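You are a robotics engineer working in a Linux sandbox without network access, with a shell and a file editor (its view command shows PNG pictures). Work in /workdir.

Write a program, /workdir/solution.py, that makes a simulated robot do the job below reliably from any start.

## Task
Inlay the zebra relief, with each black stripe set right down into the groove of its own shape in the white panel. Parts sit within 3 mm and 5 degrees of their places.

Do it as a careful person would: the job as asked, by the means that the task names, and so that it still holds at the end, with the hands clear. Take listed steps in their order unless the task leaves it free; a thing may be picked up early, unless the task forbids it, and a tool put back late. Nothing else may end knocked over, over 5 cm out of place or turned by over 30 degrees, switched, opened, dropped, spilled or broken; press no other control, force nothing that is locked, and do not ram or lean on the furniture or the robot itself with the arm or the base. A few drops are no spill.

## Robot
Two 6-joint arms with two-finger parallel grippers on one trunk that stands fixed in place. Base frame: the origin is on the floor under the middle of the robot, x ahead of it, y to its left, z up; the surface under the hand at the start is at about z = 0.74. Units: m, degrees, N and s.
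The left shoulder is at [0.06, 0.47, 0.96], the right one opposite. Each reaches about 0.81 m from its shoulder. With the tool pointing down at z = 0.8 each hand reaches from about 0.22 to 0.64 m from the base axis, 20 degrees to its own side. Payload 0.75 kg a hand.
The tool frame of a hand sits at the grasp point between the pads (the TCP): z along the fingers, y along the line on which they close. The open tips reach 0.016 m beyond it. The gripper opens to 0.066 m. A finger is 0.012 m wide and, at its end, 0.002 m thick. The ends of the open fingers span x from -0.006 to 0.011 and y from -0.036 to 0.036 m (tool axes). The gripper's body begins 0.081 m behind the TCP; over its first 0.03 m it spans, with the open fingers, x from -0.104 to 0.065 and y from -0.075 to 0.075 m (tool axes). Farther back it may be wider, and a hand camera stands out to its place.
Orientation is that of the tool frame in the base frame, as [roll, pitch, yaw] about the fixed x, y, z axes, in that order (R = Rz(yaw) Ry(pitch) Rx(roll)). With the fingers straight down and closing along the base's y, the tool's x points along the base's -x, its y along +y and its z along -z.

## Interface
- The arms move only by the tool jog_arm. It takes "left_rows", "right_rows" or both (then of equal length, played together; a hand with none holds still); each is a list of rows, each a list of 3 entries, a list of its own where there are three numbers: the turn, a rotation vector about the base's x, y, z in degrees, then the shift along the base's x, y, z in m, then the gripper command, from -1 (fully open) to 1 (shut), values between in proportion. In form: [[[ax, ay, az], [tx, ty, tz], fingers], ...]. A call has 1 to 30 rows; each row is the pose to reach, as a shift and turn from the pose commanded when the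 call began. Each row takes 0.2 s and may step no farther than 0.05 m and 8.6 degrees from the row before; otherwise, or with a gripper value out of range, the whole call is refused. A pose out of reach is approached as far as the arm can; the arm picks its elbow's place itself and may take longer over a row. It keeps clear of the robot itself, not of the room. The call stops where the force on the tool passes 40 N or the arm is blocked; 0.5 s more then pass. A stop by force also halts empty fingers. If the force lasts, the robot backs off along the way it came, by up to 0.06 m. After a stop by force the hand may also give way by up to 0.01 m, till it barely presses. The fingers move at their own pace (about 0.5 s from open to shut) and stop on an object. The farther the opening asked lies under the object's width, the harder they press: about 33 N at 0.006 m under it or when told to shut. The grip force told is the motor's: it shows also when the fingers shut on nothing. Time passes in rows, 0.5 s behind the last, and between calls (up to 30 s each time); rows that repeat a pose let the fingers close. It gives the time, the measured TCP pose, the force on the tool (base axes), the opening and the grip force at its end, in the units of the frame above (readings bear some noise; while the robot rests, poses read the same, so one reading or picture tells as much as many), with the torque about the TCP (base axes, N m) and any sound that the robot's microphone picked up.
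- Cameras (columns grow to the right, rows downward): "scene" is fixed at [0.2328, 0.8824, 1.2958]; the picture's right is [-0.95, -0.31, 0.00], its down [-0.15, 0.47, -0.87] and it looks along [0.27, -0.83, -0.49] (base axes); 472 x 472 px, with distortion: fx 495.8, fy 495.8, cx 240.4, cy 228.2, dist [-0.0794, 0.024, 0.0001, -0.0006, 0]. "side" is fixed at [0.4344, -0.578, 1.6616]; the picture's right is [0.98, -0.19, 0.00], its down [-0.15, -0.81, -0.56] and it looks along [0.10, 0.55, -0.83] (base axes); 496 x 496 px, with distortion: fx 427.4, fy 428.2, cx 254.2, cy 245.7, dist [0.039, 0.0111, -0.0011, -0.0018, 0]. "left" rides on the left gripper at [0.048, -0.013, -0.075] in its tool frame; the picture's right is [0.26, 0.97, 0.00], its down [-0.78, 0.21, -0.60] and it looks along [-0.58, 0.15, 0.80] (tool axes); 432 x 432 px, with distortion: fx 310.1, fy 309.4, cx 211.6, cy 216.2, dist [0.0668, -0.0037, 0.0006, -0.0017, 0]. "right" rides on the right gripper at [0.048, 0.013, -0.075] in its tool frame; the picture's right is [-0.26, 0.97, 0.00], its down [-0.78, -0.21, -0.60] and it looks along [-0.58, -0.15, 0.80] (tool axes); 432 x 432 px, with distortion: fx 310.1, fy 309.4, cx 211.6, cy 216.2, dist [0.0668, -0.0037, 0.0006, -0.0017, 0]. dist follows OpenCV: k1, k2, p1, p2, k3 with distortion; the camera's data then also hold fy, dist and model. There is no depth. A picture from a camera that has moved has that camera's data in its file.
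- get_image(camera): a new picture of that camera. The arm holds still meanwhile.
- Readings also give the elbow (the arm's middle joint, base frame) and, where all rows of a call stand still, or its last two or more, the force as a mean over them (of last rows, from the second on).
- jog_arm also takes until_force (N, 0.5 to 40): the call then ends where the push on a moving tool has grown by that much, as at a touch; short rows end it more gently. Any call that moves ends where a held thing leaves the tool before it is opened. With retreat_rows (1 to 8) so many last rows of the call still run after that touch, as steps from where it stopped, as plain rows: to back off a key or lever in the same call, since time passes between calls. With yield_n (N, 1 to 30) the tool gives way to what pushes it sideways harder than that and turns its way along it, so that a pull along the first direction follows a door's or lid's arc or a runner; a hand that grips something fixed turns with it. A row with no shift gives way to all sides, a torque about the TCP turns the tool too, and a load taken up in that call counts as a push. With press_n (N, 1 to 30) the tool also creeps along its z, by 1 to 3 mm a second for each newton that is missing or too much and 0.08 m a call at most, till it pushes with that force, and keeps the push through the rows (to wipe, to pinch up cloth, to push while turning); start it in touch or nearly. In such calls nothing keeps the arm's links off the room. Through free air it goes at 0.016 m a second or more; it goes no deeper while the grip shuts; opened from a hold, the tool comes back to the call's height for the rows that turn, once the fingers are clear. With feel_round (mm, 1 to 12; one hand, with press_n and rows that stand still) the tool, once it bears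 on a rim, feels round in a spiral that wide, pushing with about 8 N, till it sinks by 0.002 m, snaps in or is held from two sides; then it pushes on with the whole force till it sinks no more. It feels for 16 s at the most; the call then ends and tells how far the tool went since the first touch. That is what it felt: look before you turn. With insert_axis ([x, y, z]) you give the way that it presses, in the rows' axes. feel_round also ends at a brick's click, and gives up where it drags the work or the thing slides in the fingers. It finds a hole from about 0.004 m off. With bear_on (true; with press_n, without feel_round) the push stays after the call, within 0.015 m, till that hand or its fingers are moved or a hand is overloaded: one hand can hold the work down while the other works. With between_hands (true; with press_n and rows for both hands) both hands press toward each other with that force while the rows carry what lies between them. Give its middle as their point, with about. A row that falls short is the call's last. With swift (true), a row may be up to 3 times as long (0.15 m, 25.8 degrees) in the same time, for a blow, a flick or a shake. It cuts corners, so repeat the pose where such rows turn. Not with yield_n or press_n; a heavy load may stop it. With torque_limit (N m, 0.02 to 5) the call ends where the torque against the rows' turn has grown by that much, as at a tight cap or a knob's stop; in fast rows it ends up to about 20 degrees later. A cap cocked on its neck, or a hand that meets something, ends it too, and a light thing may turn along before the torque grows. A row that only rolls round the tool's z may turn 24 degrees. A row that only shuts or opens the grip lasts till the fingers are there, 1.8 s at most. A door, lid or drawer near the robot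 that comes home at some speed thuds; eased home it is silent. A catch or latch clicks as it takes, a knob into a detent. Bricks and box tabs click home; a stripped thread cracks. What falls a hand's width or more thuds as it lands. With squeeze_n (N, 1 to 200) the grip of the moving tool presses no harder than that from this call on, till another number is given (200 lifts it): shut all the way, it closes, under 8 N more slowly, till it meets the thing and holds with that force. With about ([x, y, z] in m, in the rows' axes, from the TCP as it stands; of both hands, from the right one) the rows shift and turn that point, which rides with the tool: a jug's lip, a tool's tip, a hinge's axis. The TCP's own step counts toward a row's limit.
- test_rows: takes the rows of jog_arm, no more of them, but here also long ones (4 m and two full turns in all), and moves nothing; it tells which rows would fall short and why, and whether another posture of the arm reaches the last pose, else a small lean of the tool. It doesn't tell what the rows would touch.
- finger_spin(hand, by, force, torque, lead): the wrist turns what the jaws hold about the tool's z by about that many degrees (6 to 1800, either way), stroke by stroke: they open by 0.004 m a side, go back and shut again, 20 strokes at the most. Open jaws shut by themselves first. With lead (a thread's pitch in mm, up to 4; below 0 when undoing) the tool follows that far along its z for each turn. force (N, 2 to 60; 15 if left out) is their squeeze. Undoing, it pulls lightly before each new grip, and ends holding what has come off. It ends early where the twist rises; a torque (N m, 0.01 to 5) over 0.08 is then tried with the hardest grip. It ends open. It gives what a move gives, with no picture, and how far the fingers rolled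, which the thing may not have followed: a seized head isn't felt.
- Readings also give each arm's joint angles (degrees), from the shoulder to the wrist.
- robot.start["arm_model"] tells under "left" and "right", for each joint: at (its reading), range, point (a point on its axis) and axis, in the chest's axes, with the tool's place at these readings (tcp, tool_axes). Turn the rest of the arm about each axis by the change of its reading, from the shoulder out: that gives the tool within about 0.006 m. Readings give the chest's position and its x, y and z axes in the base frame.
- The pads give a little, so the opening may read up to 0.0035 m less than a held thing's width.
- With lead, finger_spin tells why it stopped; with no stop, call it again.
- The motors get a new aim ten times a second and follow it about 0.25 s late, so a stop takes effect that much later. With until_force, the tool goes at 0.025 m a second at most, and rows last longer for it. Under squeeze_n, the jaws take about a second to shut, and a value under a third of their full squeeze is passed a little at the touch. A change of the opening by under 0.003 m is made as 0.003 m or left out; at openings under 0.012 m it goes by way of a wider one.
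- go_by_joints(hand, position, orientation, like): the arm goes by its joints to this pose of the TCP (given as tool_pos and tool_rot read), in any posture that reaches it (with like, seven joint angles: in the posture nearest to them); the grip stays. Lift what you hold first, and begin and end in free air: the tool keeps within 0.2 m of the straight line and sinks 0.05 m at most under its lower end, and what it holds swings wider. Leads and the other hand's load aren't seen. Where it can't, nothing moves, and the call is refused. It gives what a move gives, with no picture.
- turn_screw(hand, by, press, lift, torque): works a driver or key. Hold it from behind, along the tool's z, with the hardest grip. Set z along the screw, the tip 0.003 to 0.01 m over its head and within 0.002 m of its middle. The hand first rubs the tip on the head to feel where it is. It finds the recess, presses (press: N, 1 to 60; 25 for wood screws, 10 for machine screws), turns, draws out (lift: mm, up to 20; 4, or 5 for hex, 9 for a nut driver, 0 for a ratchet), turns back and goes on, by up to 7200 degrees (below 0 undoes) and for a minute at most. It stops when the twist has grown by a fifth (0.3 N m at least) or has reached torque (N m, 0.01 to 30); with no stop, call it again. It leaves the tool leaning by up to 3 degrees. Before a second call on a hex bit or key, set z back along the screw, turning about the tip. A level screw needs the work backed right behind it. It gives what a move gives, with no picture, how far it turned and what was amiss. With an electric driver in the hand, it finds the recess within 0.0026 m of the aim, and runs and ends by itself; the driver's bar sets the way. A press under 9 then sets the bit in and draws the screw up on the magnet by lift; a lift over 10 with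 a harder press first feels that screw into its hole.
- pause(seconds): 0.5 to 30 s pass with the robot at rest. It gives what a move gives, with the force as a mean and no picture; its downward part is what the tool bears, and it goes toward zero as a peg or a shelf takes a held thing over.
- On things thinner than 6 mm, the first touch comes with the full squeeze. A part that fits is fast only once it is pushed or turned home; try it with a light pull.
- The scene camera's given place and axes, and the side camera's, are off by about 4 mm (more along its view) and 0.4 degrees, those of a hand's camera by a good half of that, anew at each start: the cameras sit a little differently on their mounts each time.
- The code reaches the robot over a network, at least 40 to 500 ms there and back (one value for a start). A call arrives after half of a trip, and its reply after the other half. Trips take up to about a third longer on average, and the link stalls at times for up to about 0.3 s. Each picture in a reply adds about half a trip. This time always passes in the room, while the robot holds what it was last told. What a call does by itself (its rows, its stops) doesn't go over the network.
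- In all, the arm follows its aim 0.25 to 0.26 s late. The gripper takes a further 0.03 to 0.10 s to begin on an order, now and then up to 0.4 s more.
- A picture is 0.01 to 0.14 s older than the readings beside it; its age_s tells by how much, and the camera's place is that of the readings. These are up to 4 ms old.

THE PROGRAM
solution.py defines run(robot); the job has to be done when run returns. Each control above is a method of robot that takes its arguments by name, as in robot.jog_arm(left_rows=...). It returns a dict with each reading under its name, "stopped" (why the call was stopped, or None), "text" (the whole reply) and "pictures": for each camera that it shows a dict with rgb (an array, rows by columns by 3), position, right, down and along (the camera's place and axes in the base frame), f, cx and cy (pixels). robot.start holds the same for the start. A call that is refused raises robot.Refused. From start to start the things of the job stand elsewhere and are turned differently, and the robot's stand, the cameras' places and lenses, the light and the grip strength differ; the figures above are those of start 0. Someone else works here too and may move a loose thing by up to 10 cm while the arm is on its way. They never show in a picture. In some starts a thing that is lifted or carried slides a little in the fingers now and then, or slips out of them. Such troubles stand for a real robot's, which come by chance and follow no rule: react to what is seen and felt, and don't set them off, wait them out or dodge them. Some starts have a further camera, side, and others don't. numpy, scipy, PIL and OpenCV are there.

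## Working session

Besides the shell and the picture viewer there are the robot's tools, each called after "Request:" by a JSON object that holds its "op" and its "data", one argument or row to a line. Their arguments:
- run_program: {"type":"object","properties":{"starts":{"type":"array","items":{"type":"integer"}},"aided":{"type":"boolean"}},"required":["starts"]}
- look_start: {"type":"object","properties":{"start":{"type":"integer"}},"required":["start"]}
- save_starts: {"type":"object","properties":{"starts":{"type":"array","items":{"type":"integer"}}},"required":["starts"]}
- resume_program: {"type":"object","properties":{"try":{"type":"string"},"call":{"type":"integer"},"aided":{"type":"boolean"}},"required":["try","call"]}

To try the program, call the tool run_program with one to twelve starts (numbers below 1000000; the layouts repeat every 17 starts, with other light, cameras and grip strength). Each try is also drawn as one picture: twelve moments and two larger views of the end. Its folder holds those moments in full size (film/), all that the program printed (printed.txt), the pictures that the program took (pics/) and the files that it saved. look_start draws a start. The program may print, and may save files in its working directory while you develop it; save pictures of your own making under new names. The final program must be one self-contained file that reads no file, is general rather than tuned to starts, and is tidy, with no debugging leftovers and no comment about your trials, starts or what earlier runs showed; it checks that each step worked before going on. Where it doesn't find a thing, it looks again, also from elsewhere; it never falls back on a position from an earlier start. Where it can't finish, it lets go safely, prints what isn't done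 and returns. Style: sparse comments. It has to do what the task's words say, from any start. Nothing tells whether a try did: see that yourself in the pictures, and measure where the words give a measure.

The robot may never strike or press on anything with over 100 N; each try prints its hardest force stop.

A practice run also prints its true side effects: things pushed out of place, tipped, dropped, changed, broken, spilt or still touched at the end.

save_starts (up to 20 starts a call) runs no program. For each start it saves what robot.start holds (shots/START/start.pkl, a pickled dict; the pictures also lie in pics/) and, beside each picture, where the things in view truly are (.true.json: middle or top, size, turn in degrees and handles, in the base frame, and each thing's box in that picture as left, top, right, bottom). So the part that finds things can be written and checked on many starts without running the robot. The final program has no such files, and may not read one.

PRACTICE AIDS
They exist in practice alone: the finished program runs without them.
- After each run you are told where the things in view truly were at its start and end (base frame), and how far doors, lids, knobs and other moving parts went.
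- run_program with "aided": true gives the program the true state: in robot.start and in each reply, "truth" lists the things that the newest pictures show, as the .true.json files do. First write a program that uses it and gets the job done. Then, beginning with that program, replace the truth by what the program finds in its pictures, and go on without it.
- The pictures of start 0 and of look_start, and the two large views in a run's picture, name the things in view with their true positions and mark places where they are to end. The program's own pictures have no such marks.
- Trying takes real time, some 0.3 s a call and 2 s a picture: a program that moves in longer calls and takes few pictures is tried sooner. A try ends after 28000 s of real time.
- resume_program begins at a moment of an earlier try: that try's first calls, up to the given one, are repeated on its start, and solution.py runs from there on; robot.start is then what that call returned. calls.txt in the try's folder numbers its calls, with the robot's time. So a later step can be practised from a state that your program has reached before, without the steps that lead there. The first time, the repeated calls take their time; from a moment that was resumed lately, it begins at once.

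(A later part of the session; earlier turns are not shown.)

View /workdir/view/last045.png

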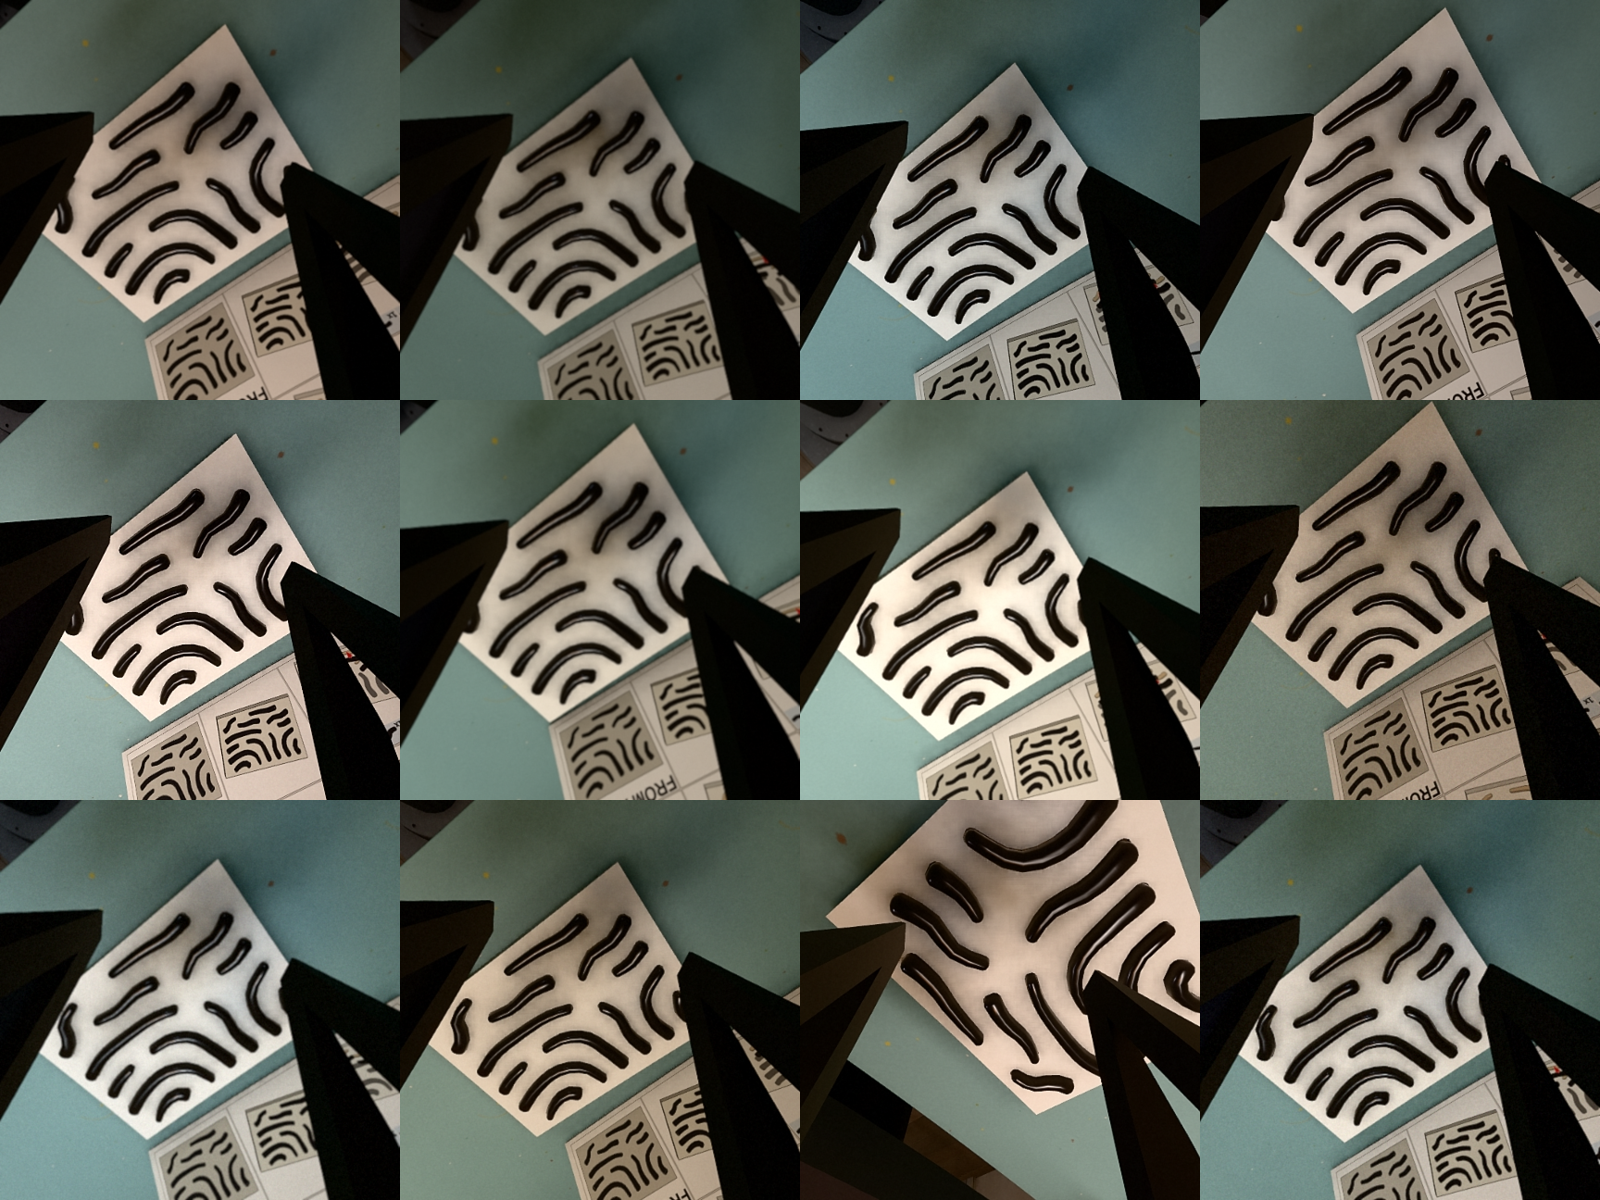

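View /workdir/view/ends045.png

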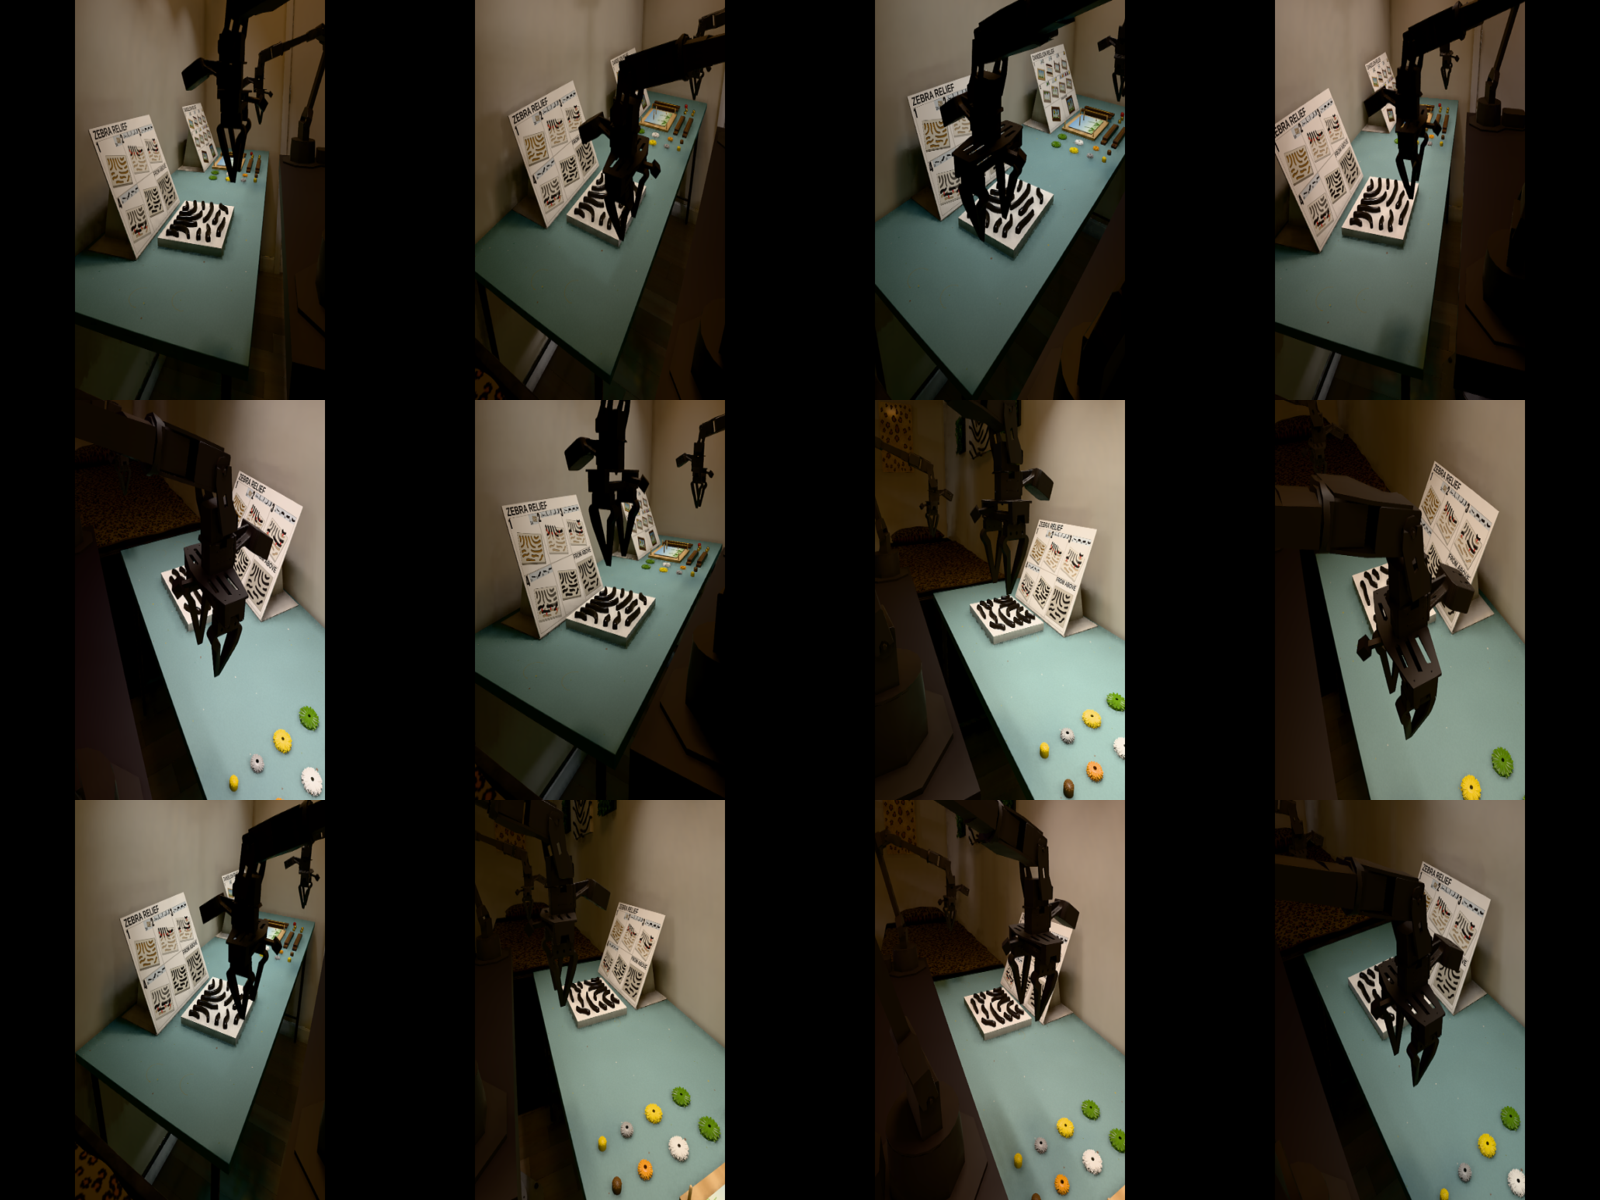

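Request:
{"op": "run_program", "data": {
  "starts": [61713,61714,61715,61716,61717,61718,61719,61720,61721,61722,61723,61724]
}}

```text
start 61713: the program ran to its end; ended at 960 s after 506 calls; force stops 0; side effects: none; picture: runs/046_start61713/film.png
truly, at the start (base frame, m): zebra stripe middle [0.533, 0.255, 0.749], turned -103.0 degrees; zebra stripe middle [0.436, 0.297, 0.749], turned 17.0 degrees; zebra stripe middle [0.523, -0.242, 0.749], turned -8.0 degrees; zebra stripe middle [0.536, 0.354, 0.749], turned -42.0 degrees; zebra stripe middle [0.313, -0.197, 0.749], turned 92.0 degrees; zebra stripe middle [0.426, -0.344, 0.749], turned 86.0 degrees; zebra stripe middle [0.595, -0.197, 0.749], turned -68.0 degrees; zebra stripe middle [0.379, 0.322, 0.749], turned 74.0 degrees; zebra stripe middle [0.29, 0.286, 0.749], turned 77.0 degrees; zebra stripe middle [0.394, 0.441, 0.749], turned 86.0 degrees; zebra stripe middle [0.436, -0.191, 0.749], turned -82.0 degrees; zebra stripe middle [0.685, -0.163, 0.749], turned 24.0 degrees; zebra stripe middle [0.377, -0.196, 0.749], turned 85.0 degrees; grooved panel middle [0.492, 0.055, 0.751], turned -90.0 degrees; zebra leaflet middle [0.727, 0.117, 0.873], turned -90.0 degrees
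truly, at the end (base frame, m): zebra stripe middle [0.553, 0.179, 0.766], turned -90.0 degrees; zebra stripe middle [0.532, 0.16, 0.766], turned -90.0 degrees; zebra stripe middle [0.531, 0.107, 0.766], turned -90.0 degrees; zebra stripe middle [0.532, 0.046, 0.766], turned -90.0 degrees; zebra stripe middle [0.55, -0.015, 0.766], turned -90.0 degrees; zebra stripe middle [0.57, -0.026, 0.766], turned -90.0 degrees; zebra stripe middle [0.502, -0.049, 0.766], turned -91.0 degrees; zebra stripe middle [0.46, 0.161, 0.766], turned -89.0 degrees; zebra stripe middle [0.464, -0.002, 0.766], turned -90.0 degrees; zebra stripe middle [0.431, 0.143, 0.766], turned -90.0 degrees; zebra stripe middle [0.425, 0.031, 0.766], turned -90.0 degrees; zebra stripe middle [0.408, -0.046, 0.766], turned -90.0 degrees; zebra stripe middle [0.393, 0.094, 0.766], turned -90.0 degrees; flower heart middle [0.312, -0.505, 0.747], turned -90.0 degrees; small petal ring middle [0.382, -0.5, 0.744], turned -90.0 degrees; flower heart middle [0.312, -0.585, 0.747], turned -90.0 degrees
Setback: stripe 7 doesn't sit in its groove.
All the stripes are inlaid.

start 61714: the program ran to its end; ended at 1002 s after 556 calls; force stops 0; side effects: none; picture: runs/046_start61714/film.png
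truly, at the start (base frame, m): zebra stripe middle [0.478, 0.367, 0.749], turned 19.0 degrees; zebra stripe middle [0.397, 0.339, 0.749], turned 23.0 degrees; zebra stripe middle [0.449, -0.197, 0.749], turned -3.0 degrees; zebra stripe middle [0.578, 0.397, 0.749], turned 7.0 degrees; zebra stripe middle [0.261, -0.052, 0.749], turned -97.0 degrees; zebra stripe middle [0.461, -0.297, 0.749], turned 84.0 degrees; zebra stripe middle [0.532, -0.194, 0.749], turned -108.0 degrees; zebra stripe middle [0.329, 0.371, 0.749], turned 100.0 degrees; zebra stripe middle [0.214, 0.372, 0.749], turned -72.0 degrees; zebra stripe middle [0.296, 0.459, 0.749], turned -87.0 degrees; zebra stripe middle [0.389, -0.148, 0.749], turned -93.0 degrees; zebra stripe middle [0.532, -0.11, 0.749], turned 48.0 degrees; zebra stripe middle [0.326, -0.221, 0.749], turned 109.0 degrees; grooved panel middle [0.442, 0.105, 0.751], turned -90.0 degrees; zebra leaflet middle [0.701, 0.086, 0.873], turned -90.0 degrees
truly, at the end (base frame, m): zebra stripe middle [0.511, 0.227, 0.766], turned -89.0 degrees; zebra stripe middle [0.49, 0.208, 0.766], turned -90.0 degrees; zebra stripe middle [0.489, 0.156, 0.766], turned -89.0 degrees; zebra stripe middle [0.491, 0.094, 0.766], turned -90.0 degrees; zebra stripe middle [0.508, 0.033, 0.766], turned -90.0 degrees; zebra stripe middle [0.529, 0.023, 0.766], turned -90.0 degrees; zebra stripe middle [0.461, -0.002, 0.766], turned -90.0 degrees; zebra stripe middle [0.418, 0.209, 0.766], turned -89.0 degrees; zebra stripe middle [0.423, 0.046, 0.766], turned -90.0 degrees; zebra stripe middle [0.389, 0.191, 0.766], turned -89.0 degrees; zebra stripe middle [0.383, 0.079, 0.766], turned -89.0 degrees; zebra stripe middle [0.368, 0.001, 0.766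], turned -90.0 degrees; zebra stripe middle [0.352, 0.142, 0.766], turned -90.0 degrees; flower heart middle [0.262, -0.455, 0.747], turned -90.0 degrees; small petal ring middle [0.332, -0.45, 0.744], turned -90.0 degrees; flower heart middle [0.262, -0.535, 0.747], turned -90.0 degrees
Setback: the left arm was stopped: out of reach.
All the stripes are inlaid.

start 61715: the program ran to its end; ended at 992 s after 517 calls; force stops 0; side effects: none; picture: runs/046_start61715/film.png
truly, at the start (base frame, m): zebra stripe middle [0.613, 0.261, 0.749], turned 9.0 degrees; zebra stripe middle [0.486, 0.297, 0.749], turned 17.0 degrees; zebra stripe middle [0.548, -0.221, 0.749], turned -10.0 degrees; zebra stripe middle [0.542, 0.425, 0.749], turned -133.0 degrees; zebra stripe middle [0.361, -0.24, 0.749], turned -125.0 degrees; zebra stripe middle [0.445, -0.387, 0.749], turned -134.0 degrees; zebra stripe middle [0.629, -0.318, 0.749], turned 72.0 degrees; zebra stripe middle [0.442, 0.299, 0.749], turned 77.0 degrees; zebra stripe middle [0.347, 0.33, 0.749], turned -50.0 degrees; zebra stripe middle [0.445, 0.401, 0.749], turned 85.0 degrees; zebra stripe middle [0.366, -0.09, 0.749], turned -96.0 degrees; zebra stripe middle [0.644, -0.199, 0.749], turned -132.0 degrees; zebra stripe middle [0.462, -0.244, 0.749], turned 92.0 degrees; grooved panel middle [0.542, 0.055, 0.751], turned -90.0 degrees
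truly, at the end (base frame, m): zebra stripe middle [0.6, 0.178, 0.766], turned -89.0 degrees; zebra stripe middle [0.579, 0.159, 0.766], turned -89.0 degrees; zebra stripe middle [0.58, 0.108, 0.766], turned -89.0 degrees; zebra stripe middle [0.582, 0.046, 0.766], turned -89.0 degrees; zebra stripe middle [0.6, -0.015, 0.766], turned -89.0 degrees; zebra stripe middle [0.621, -0.026, 0.766], turned -88.0 degrees; zebra stripe middle [0.553, -0.05, 0.766], turned -89.0 degrees; zebra stripe middle [0.507, 0.158, 0.766], turned -89.0 degrees; zebra stripe middle [0.514, -0.004, 0.766], turned -89.0 degrees; zebra stripe middle [0.478, 0.14, 0.766], turned -88.0 degrees; zebra stripe middle [0.475, 0.028, 0.766], turned -89.0 degrees; zebra stripe middle [0.46, -0.049, 0.766], turned -89.0 degrees; zebra stripe middle [0.442, 0.09, 0.766], turned -89.0 degrees; flower heart middle [0.362, -0.505, 0.747], turned -90.0 degrees; small petal ring middle [0.432, -0.5, 0.744], turned -90.0 degrees; flower heart middle [0.362, -0.585, 0.747], turned -90.0 degrees
All the stripes are inlaid.

start 61716: the program ran to its end; ended at 1123 s after 529 calls; force stops 0; side effects: none; picture: runs/046_start61716/film.png
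truly, at the start (base frame, m): zebra stripe middle [0.6, 0.266, 0.749], turned 147.0 degrees; zebra stripe middle [0.52, 0.346, 0.749], turned -2.0 degrees; zebra stripe middle [0.611, -0.244, 0.749], turned -168.0 degrees; zebra stripe middle [0.661, 0.365, 0.749], turned 79.0 degrees; zebra stripe middle [0.372, -0.2, 0.749], turned 1.0 degrees; zebra stripe middle [0.527, -0.262, 0.749], turned 87.0 degrees; zebra stripe middle [0.697, -0.392, 0.749], turned -39.0 degrees; zebra stripe middle [0.394, 0.256, 0.749], turned 90.0 degrees; zebra stripe middle [0.335, 0.389, 0.749], turned 106.0 degrees; zebra stripe middle [0.423, 0.398, 0.749], turned 103.0 degrees; zebra stripe middle [0.367, -0.049, 0.749], turned -90.0 degrees; zebra stripe middle [0.635, -0.144, 0.749], turned -18.0 degrees; zebra stripe middle [0.339, -0.346, 0.749], turned -80.0 degrees; grooved panel middle [0.542, 0.055, 0.751], turned -90.0 degrees
truly, at the end (base frame, m): zebra stripe middle [0.597, 0.18, 0.766], turned -88.0 degrees; zebra stripe middle [0.577, 0.16, 0.766], turned -88.0 degrees; zebra stripe middle [0.578, 0.107, 0.766], turned -87.0 degrees; zebra stripe middle [0.582, 0.046, 0.766], turned -88.0 degrees; zebra stripe middle [0.602, -0.014, 0.766], turned -88.0 degrees; zebra stripe middle [0.622, -0.025, 0.766], turned -87.0 degrees; zebra stripe middle [0.555, -0.051, 0.766], turned -88.0 degrees; zebra stripe middle [0.504, 0.158, 0.766], turned -88.0 degrees; zebra stripe middle [0.514, -0.005, 0.766], turned -87.0 degrees; zebra stripe middle [0.475, 0.139, 0.766], turned -88.0 degrees; zebra stripe middle [0.474, 0.026, 0.766], turned -87.0 degrees; zebra stripe middle [0.463, -0.051, 0.766], turned -88.0 degrees; zebra stripe middle [0.441, 0.088, 0.766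], turned -88.0 degrees; flower heart middle [0.362, -0.505, 0.747], turned -90.0 degrees; small petal ring middle [0.432, -0.5, 0.744], turned -90.0 degrees; flower heart middle [0.362, -0.585, 0.747], turned -90.0 degrees
All the stripes are inlaid.

start 61717: the program ran to its end; ended at 1046 s after 601 calls; force stops 0; side effects: none; picture: runs/046_start61717/film.png
truly, at the start (base frame, m): zebra stripe middle [0.592, 0.24, 0.749], turned 80.0 degrees; zebra stripe middle [0.489, 0.29, 0.749], turned 14.0 degrees; zebra stripe middle [0.645, -0.242, 0.749], turned -24.0 degrees; zebra stripe middle [0.653, 0.335, 0.749], turned -10.0 degrees; zebra stripe middle [0.362, -0.181, 0.749], turned -95.0 degrees; zebra stripe middle [0.51, -0.33, 0.749], turned 98.0 degrees; zebra stripe middle [0.571, -0.366, 0.749], turned 92.0 degrees; zebra stripe middle [0.43, 0.32, 0.749], turned 81.0 degrees; zebra stripe middle [0.362, 0.319, 0.749], turned -98.0 degrees; zebra stripe middle [0.516, 0.405, 0.749], turned -124.0 degrees; zebra stripe middle [0.508, -0.2, 0.749], turned -94.0 degrees; zebra stripe middle [0.607, -0.142, 0.749], turned 6.0 degrees; zebra stripe middle [0.459, -0.233, 0.749], turned 88.0 degrees; grooved panel middle [0.542, 0.055, 0.751], turned -90.0 degrees
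truly, at the end (base frame, m): zebra stripe middle [0.607, 0.177, 0.766], turned -91.0 degrees; zebra stripe middle [0.586, 0.158, 0.766], turned -91.0 degrees; zebra stripe middle [0.583, 0.106, 0.766], turned -91.0 degrees; zebra stripe middle [0.583, 0.044, 0.766], turned -91.0 degrees; zebra stripe middle [0.6, -0.017, 0.766], turned -91.0 degrees; zebra stripe middle [0.62, -0.028, 0.766], turned -91.0 degrees; zebra stripe middle [0.551, -0.052, 0.766], turned -91.0 degrees; zebra stripe middle [0.513, 0.161, 0.766], turned -91.0 degrees; zebra stripe middle [0.514, -0.001, 0.766], turned -92.0 degrees; zebra stripe middle [0.484, 0.143, 0.766], turned -91.0 degrees; zebra stripe middle [0.475, 0.032, 0.766], turned -91.0 degrees; zebra stripe middle [0.459, -0.046, 0.766], turned -91.0 degrees; zebra stripe middle [0.446, 0.095, 0.766], turned -91.0 degrees; flower heart middle [0.362, -0.505, 0.747], turned -90.0 degrees; small petal ring middle [0.432, -0.5, 0.744], turned -90.0 degrees; flower heart middle [0.362, -0.585, 0.747], turned -90.0 degrees
Setback: the fingers didn't get hold of stripe 2.
Setback: stripe 8 doesn't sit in its groove.
Setback: stripe 11 doesn't sit in its groove.
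All the stripes are inlaid.

start 61718: the program ran to its end; ended at 899 s after 553 calls; force stops 0; side effects: none; picture: runs/046_start61718/film.png
truly, at the start (base frame, m): zebra stripe middle [0.575, 0.26, 0.749], turned 141.0 degrees; zebra stripe middle [0.446, 0.295, 0.749], turned 11.0 degrees; zebra stripe middle [0.499, -0.195, 0.749], turned 6.0 degrees; zebra stripe middle [0.565, 0.386, 0.749], turned -35.0 degrees; zebra stripe middle [0.321, -0.235, 0.749], turned 94.0 degrees; zebra stripe middle [0.355, -0.41, 0.749], turned 114.0 degrees; zebra stripe middle [0.664, -0.387, 0.749], turned -60.0 degrees; zebra stripe middle [0.326, 0.241, 0.749], turned 54.0 degrees; zebra stripe middle [0.313, 0.36, 0.749], turned -117.0 degrees; zebra stripe middle [0.432, 0.426, 0.749], turned 102.0 degrees; zebra stripe middle [0.438, -0.227, 0.749], turned -97.0 degrees; zebra stripe middle [0.613, -0.2, 0.749], turned -112.0 degrees; zebra stripe middle [0.389, -0.24, 0.749], turned 96.0 degrees; grooved panel middle [0.492, 0.055, 0.751], turned -90.0 degrees; zebra leaflet middle [0.733, 0.089, 0.873], turned -89.0 degrees
truly, at the end (base frame, m): zebra stripe middle [0.553, 0.177, 0.766], turned -89.0 degrees; zebra stripe middle [0.533, 0.157, 0.766], turned -89.0 degrees; zebra stripe middle [0.532, 0.106, 0.766], turned -89.0 degrees; zebra stripe middle [0.534, 0.043, 0.766], turned -90.0 degrees; zebra stripe middle [0.552, -0.017, 0.766], turned -90.0 degrees; zebra stripe middle [0.572, -0.028, 0.766], turned -90.0 degrees; zebra stripe middle [0.504, -0.052, 0.766], turned -90.0 degrees; zebra stripe middle [0.46, 0.158, 0.766], turned -89.0 degrees; zebra stripe middle [0.466, -0.005, 0.766], turned -90.0 degrees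; zebra stripe middle [0.432, 0.14, 0.766], turned -89.0 degrees; zebra stripe middle [0.426, 0.027, 0.766], turned -89.0 degrees; zebra stripe middle [0.411, -0.049, 0.766], turned -90.0 degrees; zebra stripe middle [0.395, 0.091, 0.766], turned -90.0 degrees; flower heart middle [0.312, -0.505, 0.747], turned -90.0 degrees; small petal ring middle [0.382, -0.5, 0.744], turned -90.0 degrees; flower heart middle [0.312, -0.585, 0.747], turned -90.0 degrees
Setback: stripe 11 doesn't go into its groove.
All the stripes are inlaid.

start 61719: the program ran to its end; ended at 975 s after 579 calls; force stops 0; side effects: none; picture: runs/046_start61719/film.png
truly, at the start (base frame, m): zebra stripe middle [0.566, 0.297, 0.749], turned -18.0 degrees; zebra stripe middle [0.487, 0.285, 0.749], turned 19.0 degrees; zebra stripe middle [0.565, -0.164, 0.749], turned 3.0 degrees; zebra stripe middle [0.679, 0.352, 0.749], turned -46.0 degrees; zebra stripe middle [0.392, -0.216, 0.749], turned 164.0 degrees; zebra stripe middle [0.521, -0.324, 0.749], turned 71.0 degrees; zebra stripe middle [0.648, -0.285, 0.749], turned 37.0 degrees; zebra stripe middle [0.389, 0.233, 0.749], turned -102.0 degrees; zebra stripe middle [0.333, 0.357, 0.749], turned -77.0 degrees; zebra stripe middle [0.411, 0.403, 0.749], turned 107.0 degrees; zebra stripe middle [0.52, -0.175, 0.749], turned -82.0 degrees; zebra stripe middle [0.634, -0.156, 0.749], turned -177.0 degrees; zebra stripe middle [0.405, -0.412, 0.749], turned 173.0 degrees; grooved panel middle [0.542, 0.055, 0.751], turned -90.0 degrees
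truly, at the end (base frame, m): zebra stripe middle [0.605, 0.171, 0.766], turned -89.0 degrees; zebra stripe middle [0.584, 0.152, 0.766], turned -90.0 degrees; zebra stripe middle [0.583, 0.1, 0.766], turned -89.0 degrees; zebra stripe middle [0.585, 0.038, 0.766], turned -90.0 degrees; zebra stripe middle [0.603, -0.022, 0.766], turned -90.0 degrees; zebra stripe middle [0.623, -0.033, 0.766], turned -89.0 degrees; zebra stripe middle [0.555, -0.058, 0.766], turned -90.0 degrees; zebra stripe middle [0.512, 0.152, 0.766], turned -90.0 degrees; zebra stripe middle [0.517, -0.011, 0.766], turned -90.0 degrees; zebra stripe middle [0.484, 0.135, 0.766], turned -89.0 degrees; zebra stripe middle [0.477, 0.023, 0.766], turned -90.0 degrees; zebra stripe middle [0.462, -0.054, 0.766], turned -90.0 degrees; zebra stripe middle [0.447, 0.085, 0.766], turned -90.0 degrees; flower heart middle [0.362, -0.505, 0.747], turned -90.0 degrees; small petal ring middle [0.432, -0.5, 0.744], turned -90.0 degrees; flower heart middle [0.362, -0.585, 0.747], turned -90.0 degrees
Setback: stripe 11 doesn't sit in its groove.
All the stripes are inlaid.

start 61720: the program ran to its end; ended at 1225 s after 670 calls; force stops 0; side effects: none; picture: runs/046_start61720/film.png
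truly, at the start (base frame, m): zebra stripe middle [0.586, 0.232, 0.749], turned -94.0 degrees; zebra stripe middle [0.527, 0.349, 0.749], turned 12.0 degrees; zebra stripe middle [0.554, -0.246, 0.749], turned -16.0 degrees; zebra stripe middle [0.632, 0.317, 0.749], turned -14.0 degrees; zebra stripe middle [0.377, -0.229, 0.749], turned 77.0 degrees; zebra stripe middle [0.63, -0.274, 0.749], turned 174.0 degrees; zebra stripe middle [0.534, -0.381, 0.749], turned -58.0 degrees; zebra stripe middle [0.439, 0.276, 0.749], turned 73.0 degrees; zebra stripe middle [0.355, 0.355, 0.749], turned 62.0 degrees; zebra stripe middle [0.45, 0.419, 0.749], turned 90.0 degrees; zebra stripe middle [0.497, -0.162, 0.749], turned -82.0 degrees; zebra stripe middle [0.634, -0.182, 0.749], turned 116.0 degrees; zebra stripe middle [0.456, -0.289, 0.749], turned 83.0 degrees; grooved panel middle [0.542, 0.055, 0.751], turned -90.0 degrees
truly, at the end (base frame, m): zebra stripe middle [0.598, 0.179, 0.766], turned -88.0 degrees; zebra stripe middle [0.579, 0.159, 0.766], turned -88.0 degrees; zebra stripe middle [0.579, 0.107, 0.766], turned -88.0 degrees; zebra stripe middle [0.583, 0.045, 0.766], turned -88.0 degrees; zebra stripe middle [0.603, -0.015, 0.766], turned -88.0 degrees; zebra stripe middle [0.625, -0.025, 0.766], turned -88.0 degrees; zebra stripe middle [0.557, -0.052, 0.766], turned -88.0 degrees; zebra stripe middle [0.506, 0.157, 0.766], turned -89.0 degrees; zebra stripe middle [0.517, -0.006, 0.766], turned -88.0 degrees; zebra stripe middle [0.477, 0.138, 0.766], turned -88.0 degrees; zebra stripe middle [0.477, 0.025, 0.766], turned -88.0 degrees; zebra stripe middle [0.464, -0.051, 0.766], turned -87.0 degrees; zebra stripe middle [0.443, 0.088,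 0.766], turned -88.0 degrees; flower heart middle [0.362, -0.505, 0.747], turned -90.0 degrees; small petal ring middle [0.432, -0.5, 0.744], turned -90.0 degrees; flower heart middle [0.362, -0.585, 0.747], turned -90.0 degrees
Setback: stripe 1 isn't where it was.
Setback: stripe 0 doesn't sit in its groove.
Setback: stripe 0 doesn't sit in its groove.
Setback: stripe 8 doesn't go into its groove.
All the stripes are inlaid.

start 61721: the program ran to its end; ended at 1223 s after 666 calls; force stops 0; side effects: none; picture: runs/046_start61721/film.png
truly, at the start (base frame, m): zebra stripe middle [0.572, 0.331, 0.749], turned 76.0 degrees; zebra stripe middle [0.436, 0.347, 0.749], turned 17.0 degrees; zebra stripe middle [0.509, -0.209, 0.749], turned -18.0 degrees; zebra stripe middle [0.519, 0.432, 0.749], turned -55.0 degrees; zebra stripe middle [0.295, -0.127, 0.749], turned 126.0 degrees; zebra stripe middle [0.465, -0.339, 0.749], turned 84.0 degrees; zebra stripe middle [0.579, -0.347, 0.749], turned -90.0 degrees; zebra stripe middle [0.385, 0.36, 0.749], turned 71.0 degrees; zebra stripe middle [0.304, 0.339, 0.749], turned -98.0 degrees; zebra stripe middle [0.373, 0.492, 0.749], turned 86.0 degrees; zebra stripe middle [0.393, -0.122, 0.749], turned -81.0 degrees; zebra stripe middle [0.572, -0.15, 0.749], turned -120.0 degrees; zebra stripe middle [0.388, -0.269, 0.749], turned 94.0 degrees; grooved panel middle [0.492, 0.105, 0.751], turned -90.0 degrees; zebra leaflet middle [0.74, 0.135, 0.873], turned -89.0 degrees
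truly, at the end (base frame, m): zebra stripe middle [0.554, 0.227, 0.766], turned -88.0 degrees; zebra stripe middle [0.534, 0.208, 0.766], turned -88.0 degrees; zebra stripe middle [0.534, 0.155, 0.766], turned -88.0 degrees; zebra stripe middle [0.537, 0.093, 0.766], turned -88.0 degrees; zebra stripe middle [0.556, 0.033, 0.766], turned -89.0 degrees; zebra stripe middle [0.576, 0.023, 0.766], turned -88.0 degrees; zebra stripe middle [0.509, -0.003, 0.766], turned -88.0 degrees; zebra stripe middle [0.461, 0.206, 0.766], turned -88.0 degrees; zebra stripe middle [0.469, 0.043, 0.766], turned -89.0 degrees; zebra stripe middle [0.433, 0.188, 0.766], turned -88.0 degrees; zebra stripe middle [0.429, 0.075, 0.766], turned -88.0 degrees; zebra stripe middle [0.416, -0.001, 0.766], turned -89.0 degrees; zebra stripe middle [0.396, 0.138, 0.766], turned -89.0 degrees; flower heart middle [0.312, -0.455, 0.747], turned -90.0 degrees; small petal ring middle [0.382, -0.45, 0.744], turned -90.0 degrees; flower heart middle [0.312, -0.535, 0.747], turned -90.0 degrees
Setback: stripe 4 doesn't go into its groove.
Setback: stripe 6 isn't where it was.
All the stripes are inlaid.

start 61722: the program ran to its end; ended at 1169 s after 630 calls; force stops 0; side effects: none; picture: runs/046_start61722/film.png
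truly, at the start (base frame, m): zebra stripe middle [0.602, 0.317, 0.749], turned 36.0 degrees; zebra stripe middle [0.484, 0.332, 0.749], turned 14.0 degrees; zebra stripe middle [0.564, -0.172, 0.749], turned -3.0 degrees; zebra stripe middle [0.648, 0.449, 0.749], turned -139.0 degrees; zebra stripe middle [0.371, -0.168, 0.749], turned -99.0 degrees; zebra stripe middle [0.664, -0.208, 0.749], turned -152.0 degrees; zebra stripe middle [0.59, -0.322, 0.749], turned -89.0 degrees; zebra stripe middle [0.425, 0.303, 0.749], turned 106.0 degrees; zebra stripe middle [0.374, 0.421, 0.749], turned 95.0 degrees; zebra stripe middle [0.507, 0.465, 0.749], turned 77.0 degrees; zebra stripe middle [0.511, -0.123, 0.749], turned -79.0 degrees; zebra stripe middle [0.634, -0.106, 0.749], turned 45.0 degrees; zebra stripe middle [0.358, -0.307, 0.749], turned -106.0 degrees; grooved panel middle [0.542, 0.105, 0.751], turned -90.0 degrees
truly, at the end (base frame, m): zebra stripe middle [0.6, 0.225, 0.766], turned -89.0 degrees; zebra stripe middle [0.58, 0.206, 0.766], turned -89.0 degrees; zebra stripe middle [0.58, 0.154, 0.766], turned -90.0 degrees; zebra stripe middle [0.581, 0.092, 0.766], turned -89.0 degrees; zebra stripe middle [0.601, 0.031, 0.766], turned -89.0 degrees; zebra stripe middle [0.622, 0.021, 0.766], turned -89.0 degrees; zebra stripe middle [0.553, -0.005, 0.766], turned -89.0 degrees; zebra stripe middle [0.507, 0.205, 0.766], turned -89.0 degrees; zebra stripe middle [0.515, 0.043, 0.766], turned -89.0 degrees; zebra stripe middle [0.479, 0.187, 0.766], turned -89.0 degrees; zebra stripe middle [0.474, 0.075, 0.766], turned -89.0 degrees; zebra stripe middle [0.461, -0.002, 0.766], turned -89.0 degrees; zebra stripe middle [0.443, 0.138, 0.766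], turned -88.0 degrees; flower heart middle [0.362, -0.455, 0.747], turned -90.0 degrees; flower heart middle [0.362, -0.535, 0.747], turned -90.0 degrees; small petal ring middle [0.432, -0.45, 0.744], turned -90.0 degrees
Setback: stripe 4 doesn't sit in its groove.
Setback: the fingers didn't get hold of stripe 2.
Setback: stripe 10 doesn't sit in its groove.
All the stripes are inlaid.

start 61723: the program ran to its end; ended at 982 s after 588 calls; force stops 0; side effects: none; picture: runs/046_start61723/film.png
truly, at the start (base frame, m): zebra stripe middle [0.545, 0.295, 0.749], turned 136.0 degrees; zebra stripe middle [0.473, 0.292, 0.749], turned 7.0 degrees; zebra stripe middle [0.492, -0.205, 0.749], turned 7.0 degrees; zebra stripe middle [0.526, 0.425, 0.749], turned 74.0 degrees; zebra stripe middle [0.305, -0.14, 0.749], turned 71.0 degrees; zebra stripe middle [0.501, -0.412, 0.749], turned -40.0 degrees; zebra stripe middle [0.617, -0.337, 0.749], turned -171.0 degrees; zebra stripe middle [0.334, 0.214, 0.749], turned 73.0 degrees; zebra stripe middle [0.321, 0.396, 0.749], turned 76.0 degrees; zebra stripe middle [0.413, 0.44, 0.749], turned 103.0 degrees; zebra stripe middle [0.421, -0.156, 0.749], turned 126.0 degrees; zebra stripe middle [0.573, -0.205, 0.749], turned 32.0 degrees; zebra stripe middle [0.414, -0.265, 0.749], turned 125.0 degrees; grooved panel middle [0.492, 0.055, 0.751], turned -90.0 degrees; zebra leaflet middle [0.72, 0.099, 0.873], turned -90.0 degrees
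truly, at the end (base frame, m): zebra stripe middle [0.55, 0.179, 0.766], turned -88.0 degrees; zebra stripe middle [0.53, 0.159, 0.766], turned -89.0 degrees; zebra stripe middle [0.53, 0.107, 0.766], turned -89.0 degrees; zebra stripe middle [0.532, 0.045, 0.766], turned -89.0 degrees; zebra stripe middle [0.551, -0.015, 0.766], turned -89.0 degrees; zebra stripe middle [0.572, -0.025, 0.766], turned -90.0 degrees; zebra stripe middle [0.504, -0.051, 0.766], turned -89.0 degrees; zebra stripe middle [0.458, 0.158, 0.766], turned -89.0 degrees; zebra stripe middle [0.465, -0.004, 0.766], turned -89.0 degrees; zebra stripe middle [0.429, 0.141, 0.766], turned -89.0 degrees; zebra stripe middle [0.425, 0.028, 0.766], turned -88.0 degrees; zebra stripe middle [0.411, -0.049, 0.766], turned -88.0 degrees; zebra stripe middle [0.393, 0.091, 0.766], turned -89.0 degrees; flower heart middle [0.312, -0.505, 0.747], turned -90.0 degrees; small petal ring middle [0.382, -0.5, 0.744], turned -90.0 degrees; flower heart middle [0.312, -0.585, 0.747], turned -90.0 degrees
Setback: stripe 3 doesn't sit in its groove.
Setback: stripe 3 doesn't sit in its groove.
Setback: the fingers didn't get hold of stripe 2.
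All the stripes are inlaid.

start 61724: the program ran to its end; ended at 1290 s after 679 calls; force stops 0; side effects: none; picture: runs/046_start61724/film.png
truly, at the start (base frame, m): zebra stripe middle [0.69, 0.28, 0.749], turned -106.0 degrees; zebra stripe middle [0.511, 0.313, 0.749], turned -5.0 degrees; zebra stripe middle [0.639, -0.252, 0.749], turned -6.0 degrees; zebra stripe middle [0.668, 0.39, 0.749], turned 5.0 degrees; zebra stripe middle [0.371, -0.27, 0.749], turned 64.0 degrees; zebra stripe middle [0.544, -0.261, 0.749], turned -75.0 degrees; zebra stripe middle [0.612, -0.374, 0.749], turned -104.0 degrees; zebra stripe middle [0.445, 0.271, 0.749], turned 99.0 degrees; zebra stripe middle [0.384, 0.354, 0.749], turned 90.0 degrees; zebra stripe middle [0.443, 0.405, 0.749], turned 89.0 degrees; zebra stripe middle [0.386, -0.12, 0.749], turned -68.0 degrees; zebra stripe middle [0.632, -0.147, 0.749], turned -13.0 degrees; zebra stripe middle [0.454, -0.279, 0.749], turned 86.0 degrees; grooved panel middle [0.542, 0.055, 0.751], turned -90.0 degrees
truly, at the end (base frame, m): zebra stripe middle [0.595, 0.18, 0.766], turned -87.0 degrees; zebra stripe middle [0.575, 0.16, 0.766], turned -87.0 degrees; zebra stripe middle [0.575, 0.108, 0.766], turned -88.0 degrees; zebra stripe middle [0.579, 0.046, 0.766], turned -87.0 degrees; zebra stripe middle [0.6, -0.013, 0.766], turned -87.0 degrees; zebra stripe middle [0.62, -0.023, 0.766], turned -89.0 degrees; zebra stripe middle [0.554, -0.05, 0.766], turned -87.0 degrees; zebra stripe middle [0.502, 0.158, 0.766], turned -86.0 degrees; zebra stripe middle [0.512, -0.005, 0.766], turned -87.0 degrees; zebra stripe middle [0.474, 0.138, 0.766], turned -87.0 degrees;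 zebra stripe middle [0.473, 0.026, 0.766], turned -87.0 degrees; zebra stripe middle [0.461, -0.051, 0.766], turned -87.0 degrees; zebra stripe middle [0.438, 0.088, 0.766], turned -87.0 degrees; flower heart middle [0.362, -0.505, 0.747], turned -90.0 degrees; small petal ring middle [0.432, -0.5, 0.744], turned -90.0 degrees; flower heart middle [0.362, -0.585, 0.747], turned -90.0 degrees
Setback: stripe 5 doesn't sit in its groove.
Setback: stripe 10 doesn't sit in its groove.
All the stripes are inlaid.
```

```bash
cd /workdir; cat > dev/fit46.py <<'E'
import numpy as np, sys
sys.path.insert(0,'.')
import solution as S
ends = {
61713:"553 179 90;532 160 90;531 107 90;532 46 90;550 -15 90;570 -26 90;502 -49 91;460 161 89;464 -2 90;431 143 90;425 31 90;408 -46 90;393 94 90",
61714:"511 227 89;490 208 90;489 156 89;491 94 90;508 33 90;529 23 90;461 -2 90;418 209 89;423 46 90;389 191 89;383 79 89;368 1 90;352 142 90",
61715:"600 178 89;579 159 89;580 108 89;582 46 89;600 -15 89;621 -26 88;553 -50 89;507 158 89;514 -4 89;478 140 88;475 28 89;460 -49 89;442 90 89",
61716:"597 180 88;577 160 88;578 107 87;582 46 88;602 -14 88;622 -25 87;555 -51 88;504 158 88;514 -5 87;475 139 88;474 26 87;463 -51 88;441 88 88",
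61717:"607 177 91;586 158 91;583 106 91;583 44 91;600 -17 91;620 -28 91;551 -52 91;513 161 91;514 -1 92;484 143 91;475 32 91;459 -46 91;446 95 91",
61718:"553 177 89;533 157 89;532 106 89;534 43 90;552 -17 90;572 -28 90;504 -52 90;460 158 89;466 -5 90;432 140 89;426 27 89;411 -49 90;395 91 90",
61719:"605 171 89;584 152 90;583 100 89;585 38 90;603 -22 90;623 -33 89;555 -58 90;512 152 90;517 -11 90;484 135 89;477 23 90;462 -54 90;447 85 90",
61720:"598 179 88;579 159 88;579 107 88;583 45 88;603 -15 88;625 -25 88;557 -52 88;506 157 89;517 -6 88;477 138 88;477 25 88;464 -51 87;443 88 88",
61721:"554 227 88;534 208 88;534 155 88;537 93 88;556 33 89;576 23 88;509 -3 88;461 206 88;469 43 89;433 188 88;429 75 88;416 -1 89;396 138 89",
61722:"600 225 89;580 206 89;580 154 90;581 92 89;601 31 89;622 21 89;553 -5 89;507 205 89;515 43 89;479 187 89;474 75 89;461 -2 89;443 138 88",
61723:"550 179 88;530 159 89;530 107 89;532 45 89;551 -15 89;572 -25 90;504 -51 89;458 158 89;465 -4 89;429 141 89;425 28 88;411 -49 88;393 91 89",
61724:"595 180 87;575 160 87;575 108 88;579 46 87;600 -13 87;620 -23 89;554 -50 87;502 158 86;512 -5 87;474 138 87;473 26 87;461 -51 87;438 88 87"}
start=dict(zip(ends,[(492,55),(442,105),(542,55),(542,55),(542,55),(492,55),(542,55),(542,55),(492,105),(542,105),(492,55),(542,55)]))
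ref=np.array([(g.min(0)+g.max(0))/2 for g in S.GROOVES])*1000
for k,t in ends.items():
    a=np.array([[float(x) for x in r.split()] for r in t.split(';')]); p=a[:,:2]
    zr=(ref-ref.mean(0))@[1,1j]; zp=(p-p.mean(0))@[1,1j]; th=np.angle((zp*zr.conj()).sum())
    res=np.abs(zp-zr*np.exp(1j*th)); c=p.mean(0)@[1,1j]-(ref.mean(0)@[1,1j])*np.exp(1j*th)
    print(k,'worst mm %.1f'%res.max(),'worst deg %.1f'%np.abs(90-a[:,2]-np.degrees(th)).max(),'panel off mm %.0f turn %.1f'%(abs(c-complex(*start[k])),np.degrees(th)))
E
python dev/fit46.py
python - <<'E'
from PIL import Image
import glob
m=Image.new('RGB',(1800,1200))
for i,d in enumerate(sorted(glob.glob('/workdir/runs/046_start*'))):
    for j,sub in enumerate(('film','pics')):
        im=Image.open(sorted(glob.glob(d+'/'+sub+'/*.png'))[-1]).convert('RGB').resize((300,300)); m.paste(im,(i%3*600+j*300,i//3*300))
m.save('/workdir/view/ends046.png')
E
cat runs/04[56]_start*/printed.txt | sed -E 's/[0-9]+/N/g; s/(left|right) (arm|hand)/X \2/g' | sort | uniq -c | sort -rn
echo tries with setbacks: $(grep -l Setback runs/04[56]_start*/printed.txt | wc -l)
cmp solution.py runs/046_start61724/solution.py && cmp solution.py runs/045_start61701/solution.py && echo "solution.py is the tested file"
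grep -nE "open\(|note\(|DBG|pickle|truth|imwrite" solution.py; grep -n "#" solution.py
```

```text
61713 worst mm 1.0 worst deg 1.0 panel off mm 7 turn -0.0
61714 worst mm 0.9 worst deg 0.8 panel off mm 2 turn 0.2
61715 worst mm 1.3 worst deg 0.8 panel off mm 8 turn 1.2
61716 worst mm 1.2 worst deg 0.6 panel off mm 8 turn 2.4
61717 worst mm 1.2 worst deg 0.9 panel off mm 6 turn -1.1
61718 worst mm 0.8 worst deg 0.6 panel off mm 6 turn 0.4
61719 worst mm 1.2 worst deg 0.7 panel off mm 9 turn 0.3
61720 worst mm 1.1 worst deg 1.4 panel off mm 7 turn 2.4
61721 worst mm 1.0 worst deg 0.5 panel off mm 4 turn 1.5
61722 worst mm 1.0 worst deg 1.1 panel off mm 9 turn 1.1
61723 worst mm 0.7 worst deg 1.2 panel off mm 7 turn 1.2
61724 worst mm 1.0 worst deg 1.6 panel off mm 10 turn 2.6
     24 All the stripes are inlaid.
     19 Setback: stripe N doesn't sit in its groove.
      6 Setback: the fingers didn't get hold of stripe N.
      5 Setback: stripe N isn't where it was.
      5 Setback: stripe N doesn't go into its groove.
      3 Setback: the X arm was stopped: stopped in row N (X hand): the held thing left the tool; the commanded pose is now the measured one.
      1 Setback: the X arm was stopped: out of reach.
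      1 Setback: something is in the way at stripe N.
tries with setbacks: 19
solution.py is the tested file
22:# ---------------------------------------------------------------- geometry
105:# ---------------------------------------------------------------- the kit
107:# Centre lines of the grooves (x, y in mm from the middle of the panel's top), wide end first.
269:# ---------------------------------------------------------------- vision
271:BLEED = 0.2  # pixels by which blur lets the light eat into black edges, until it is measured
607:# ---------------------------------------------------------------- arms
894:# ---------------------------------------------------------------- planning
941:        off_centre = norm(middle) - 16 * MM * from_below(self.settled)  # leaves room for the other hand
1143:# ---------------------------------------------------------------- looking
1145:# Ways for the left arm to look, mirrored for the right one: distance, yaw, lean and tilt; x, y, distance, yaw, lean.
1361:# ---------------------------------------------------------------- working
1363:GROUPS = ({0, 1, 2, 3, 4}, {5, 6, 7, 8}, {9, 10, 11, 12})  # in the leaflet's order
```

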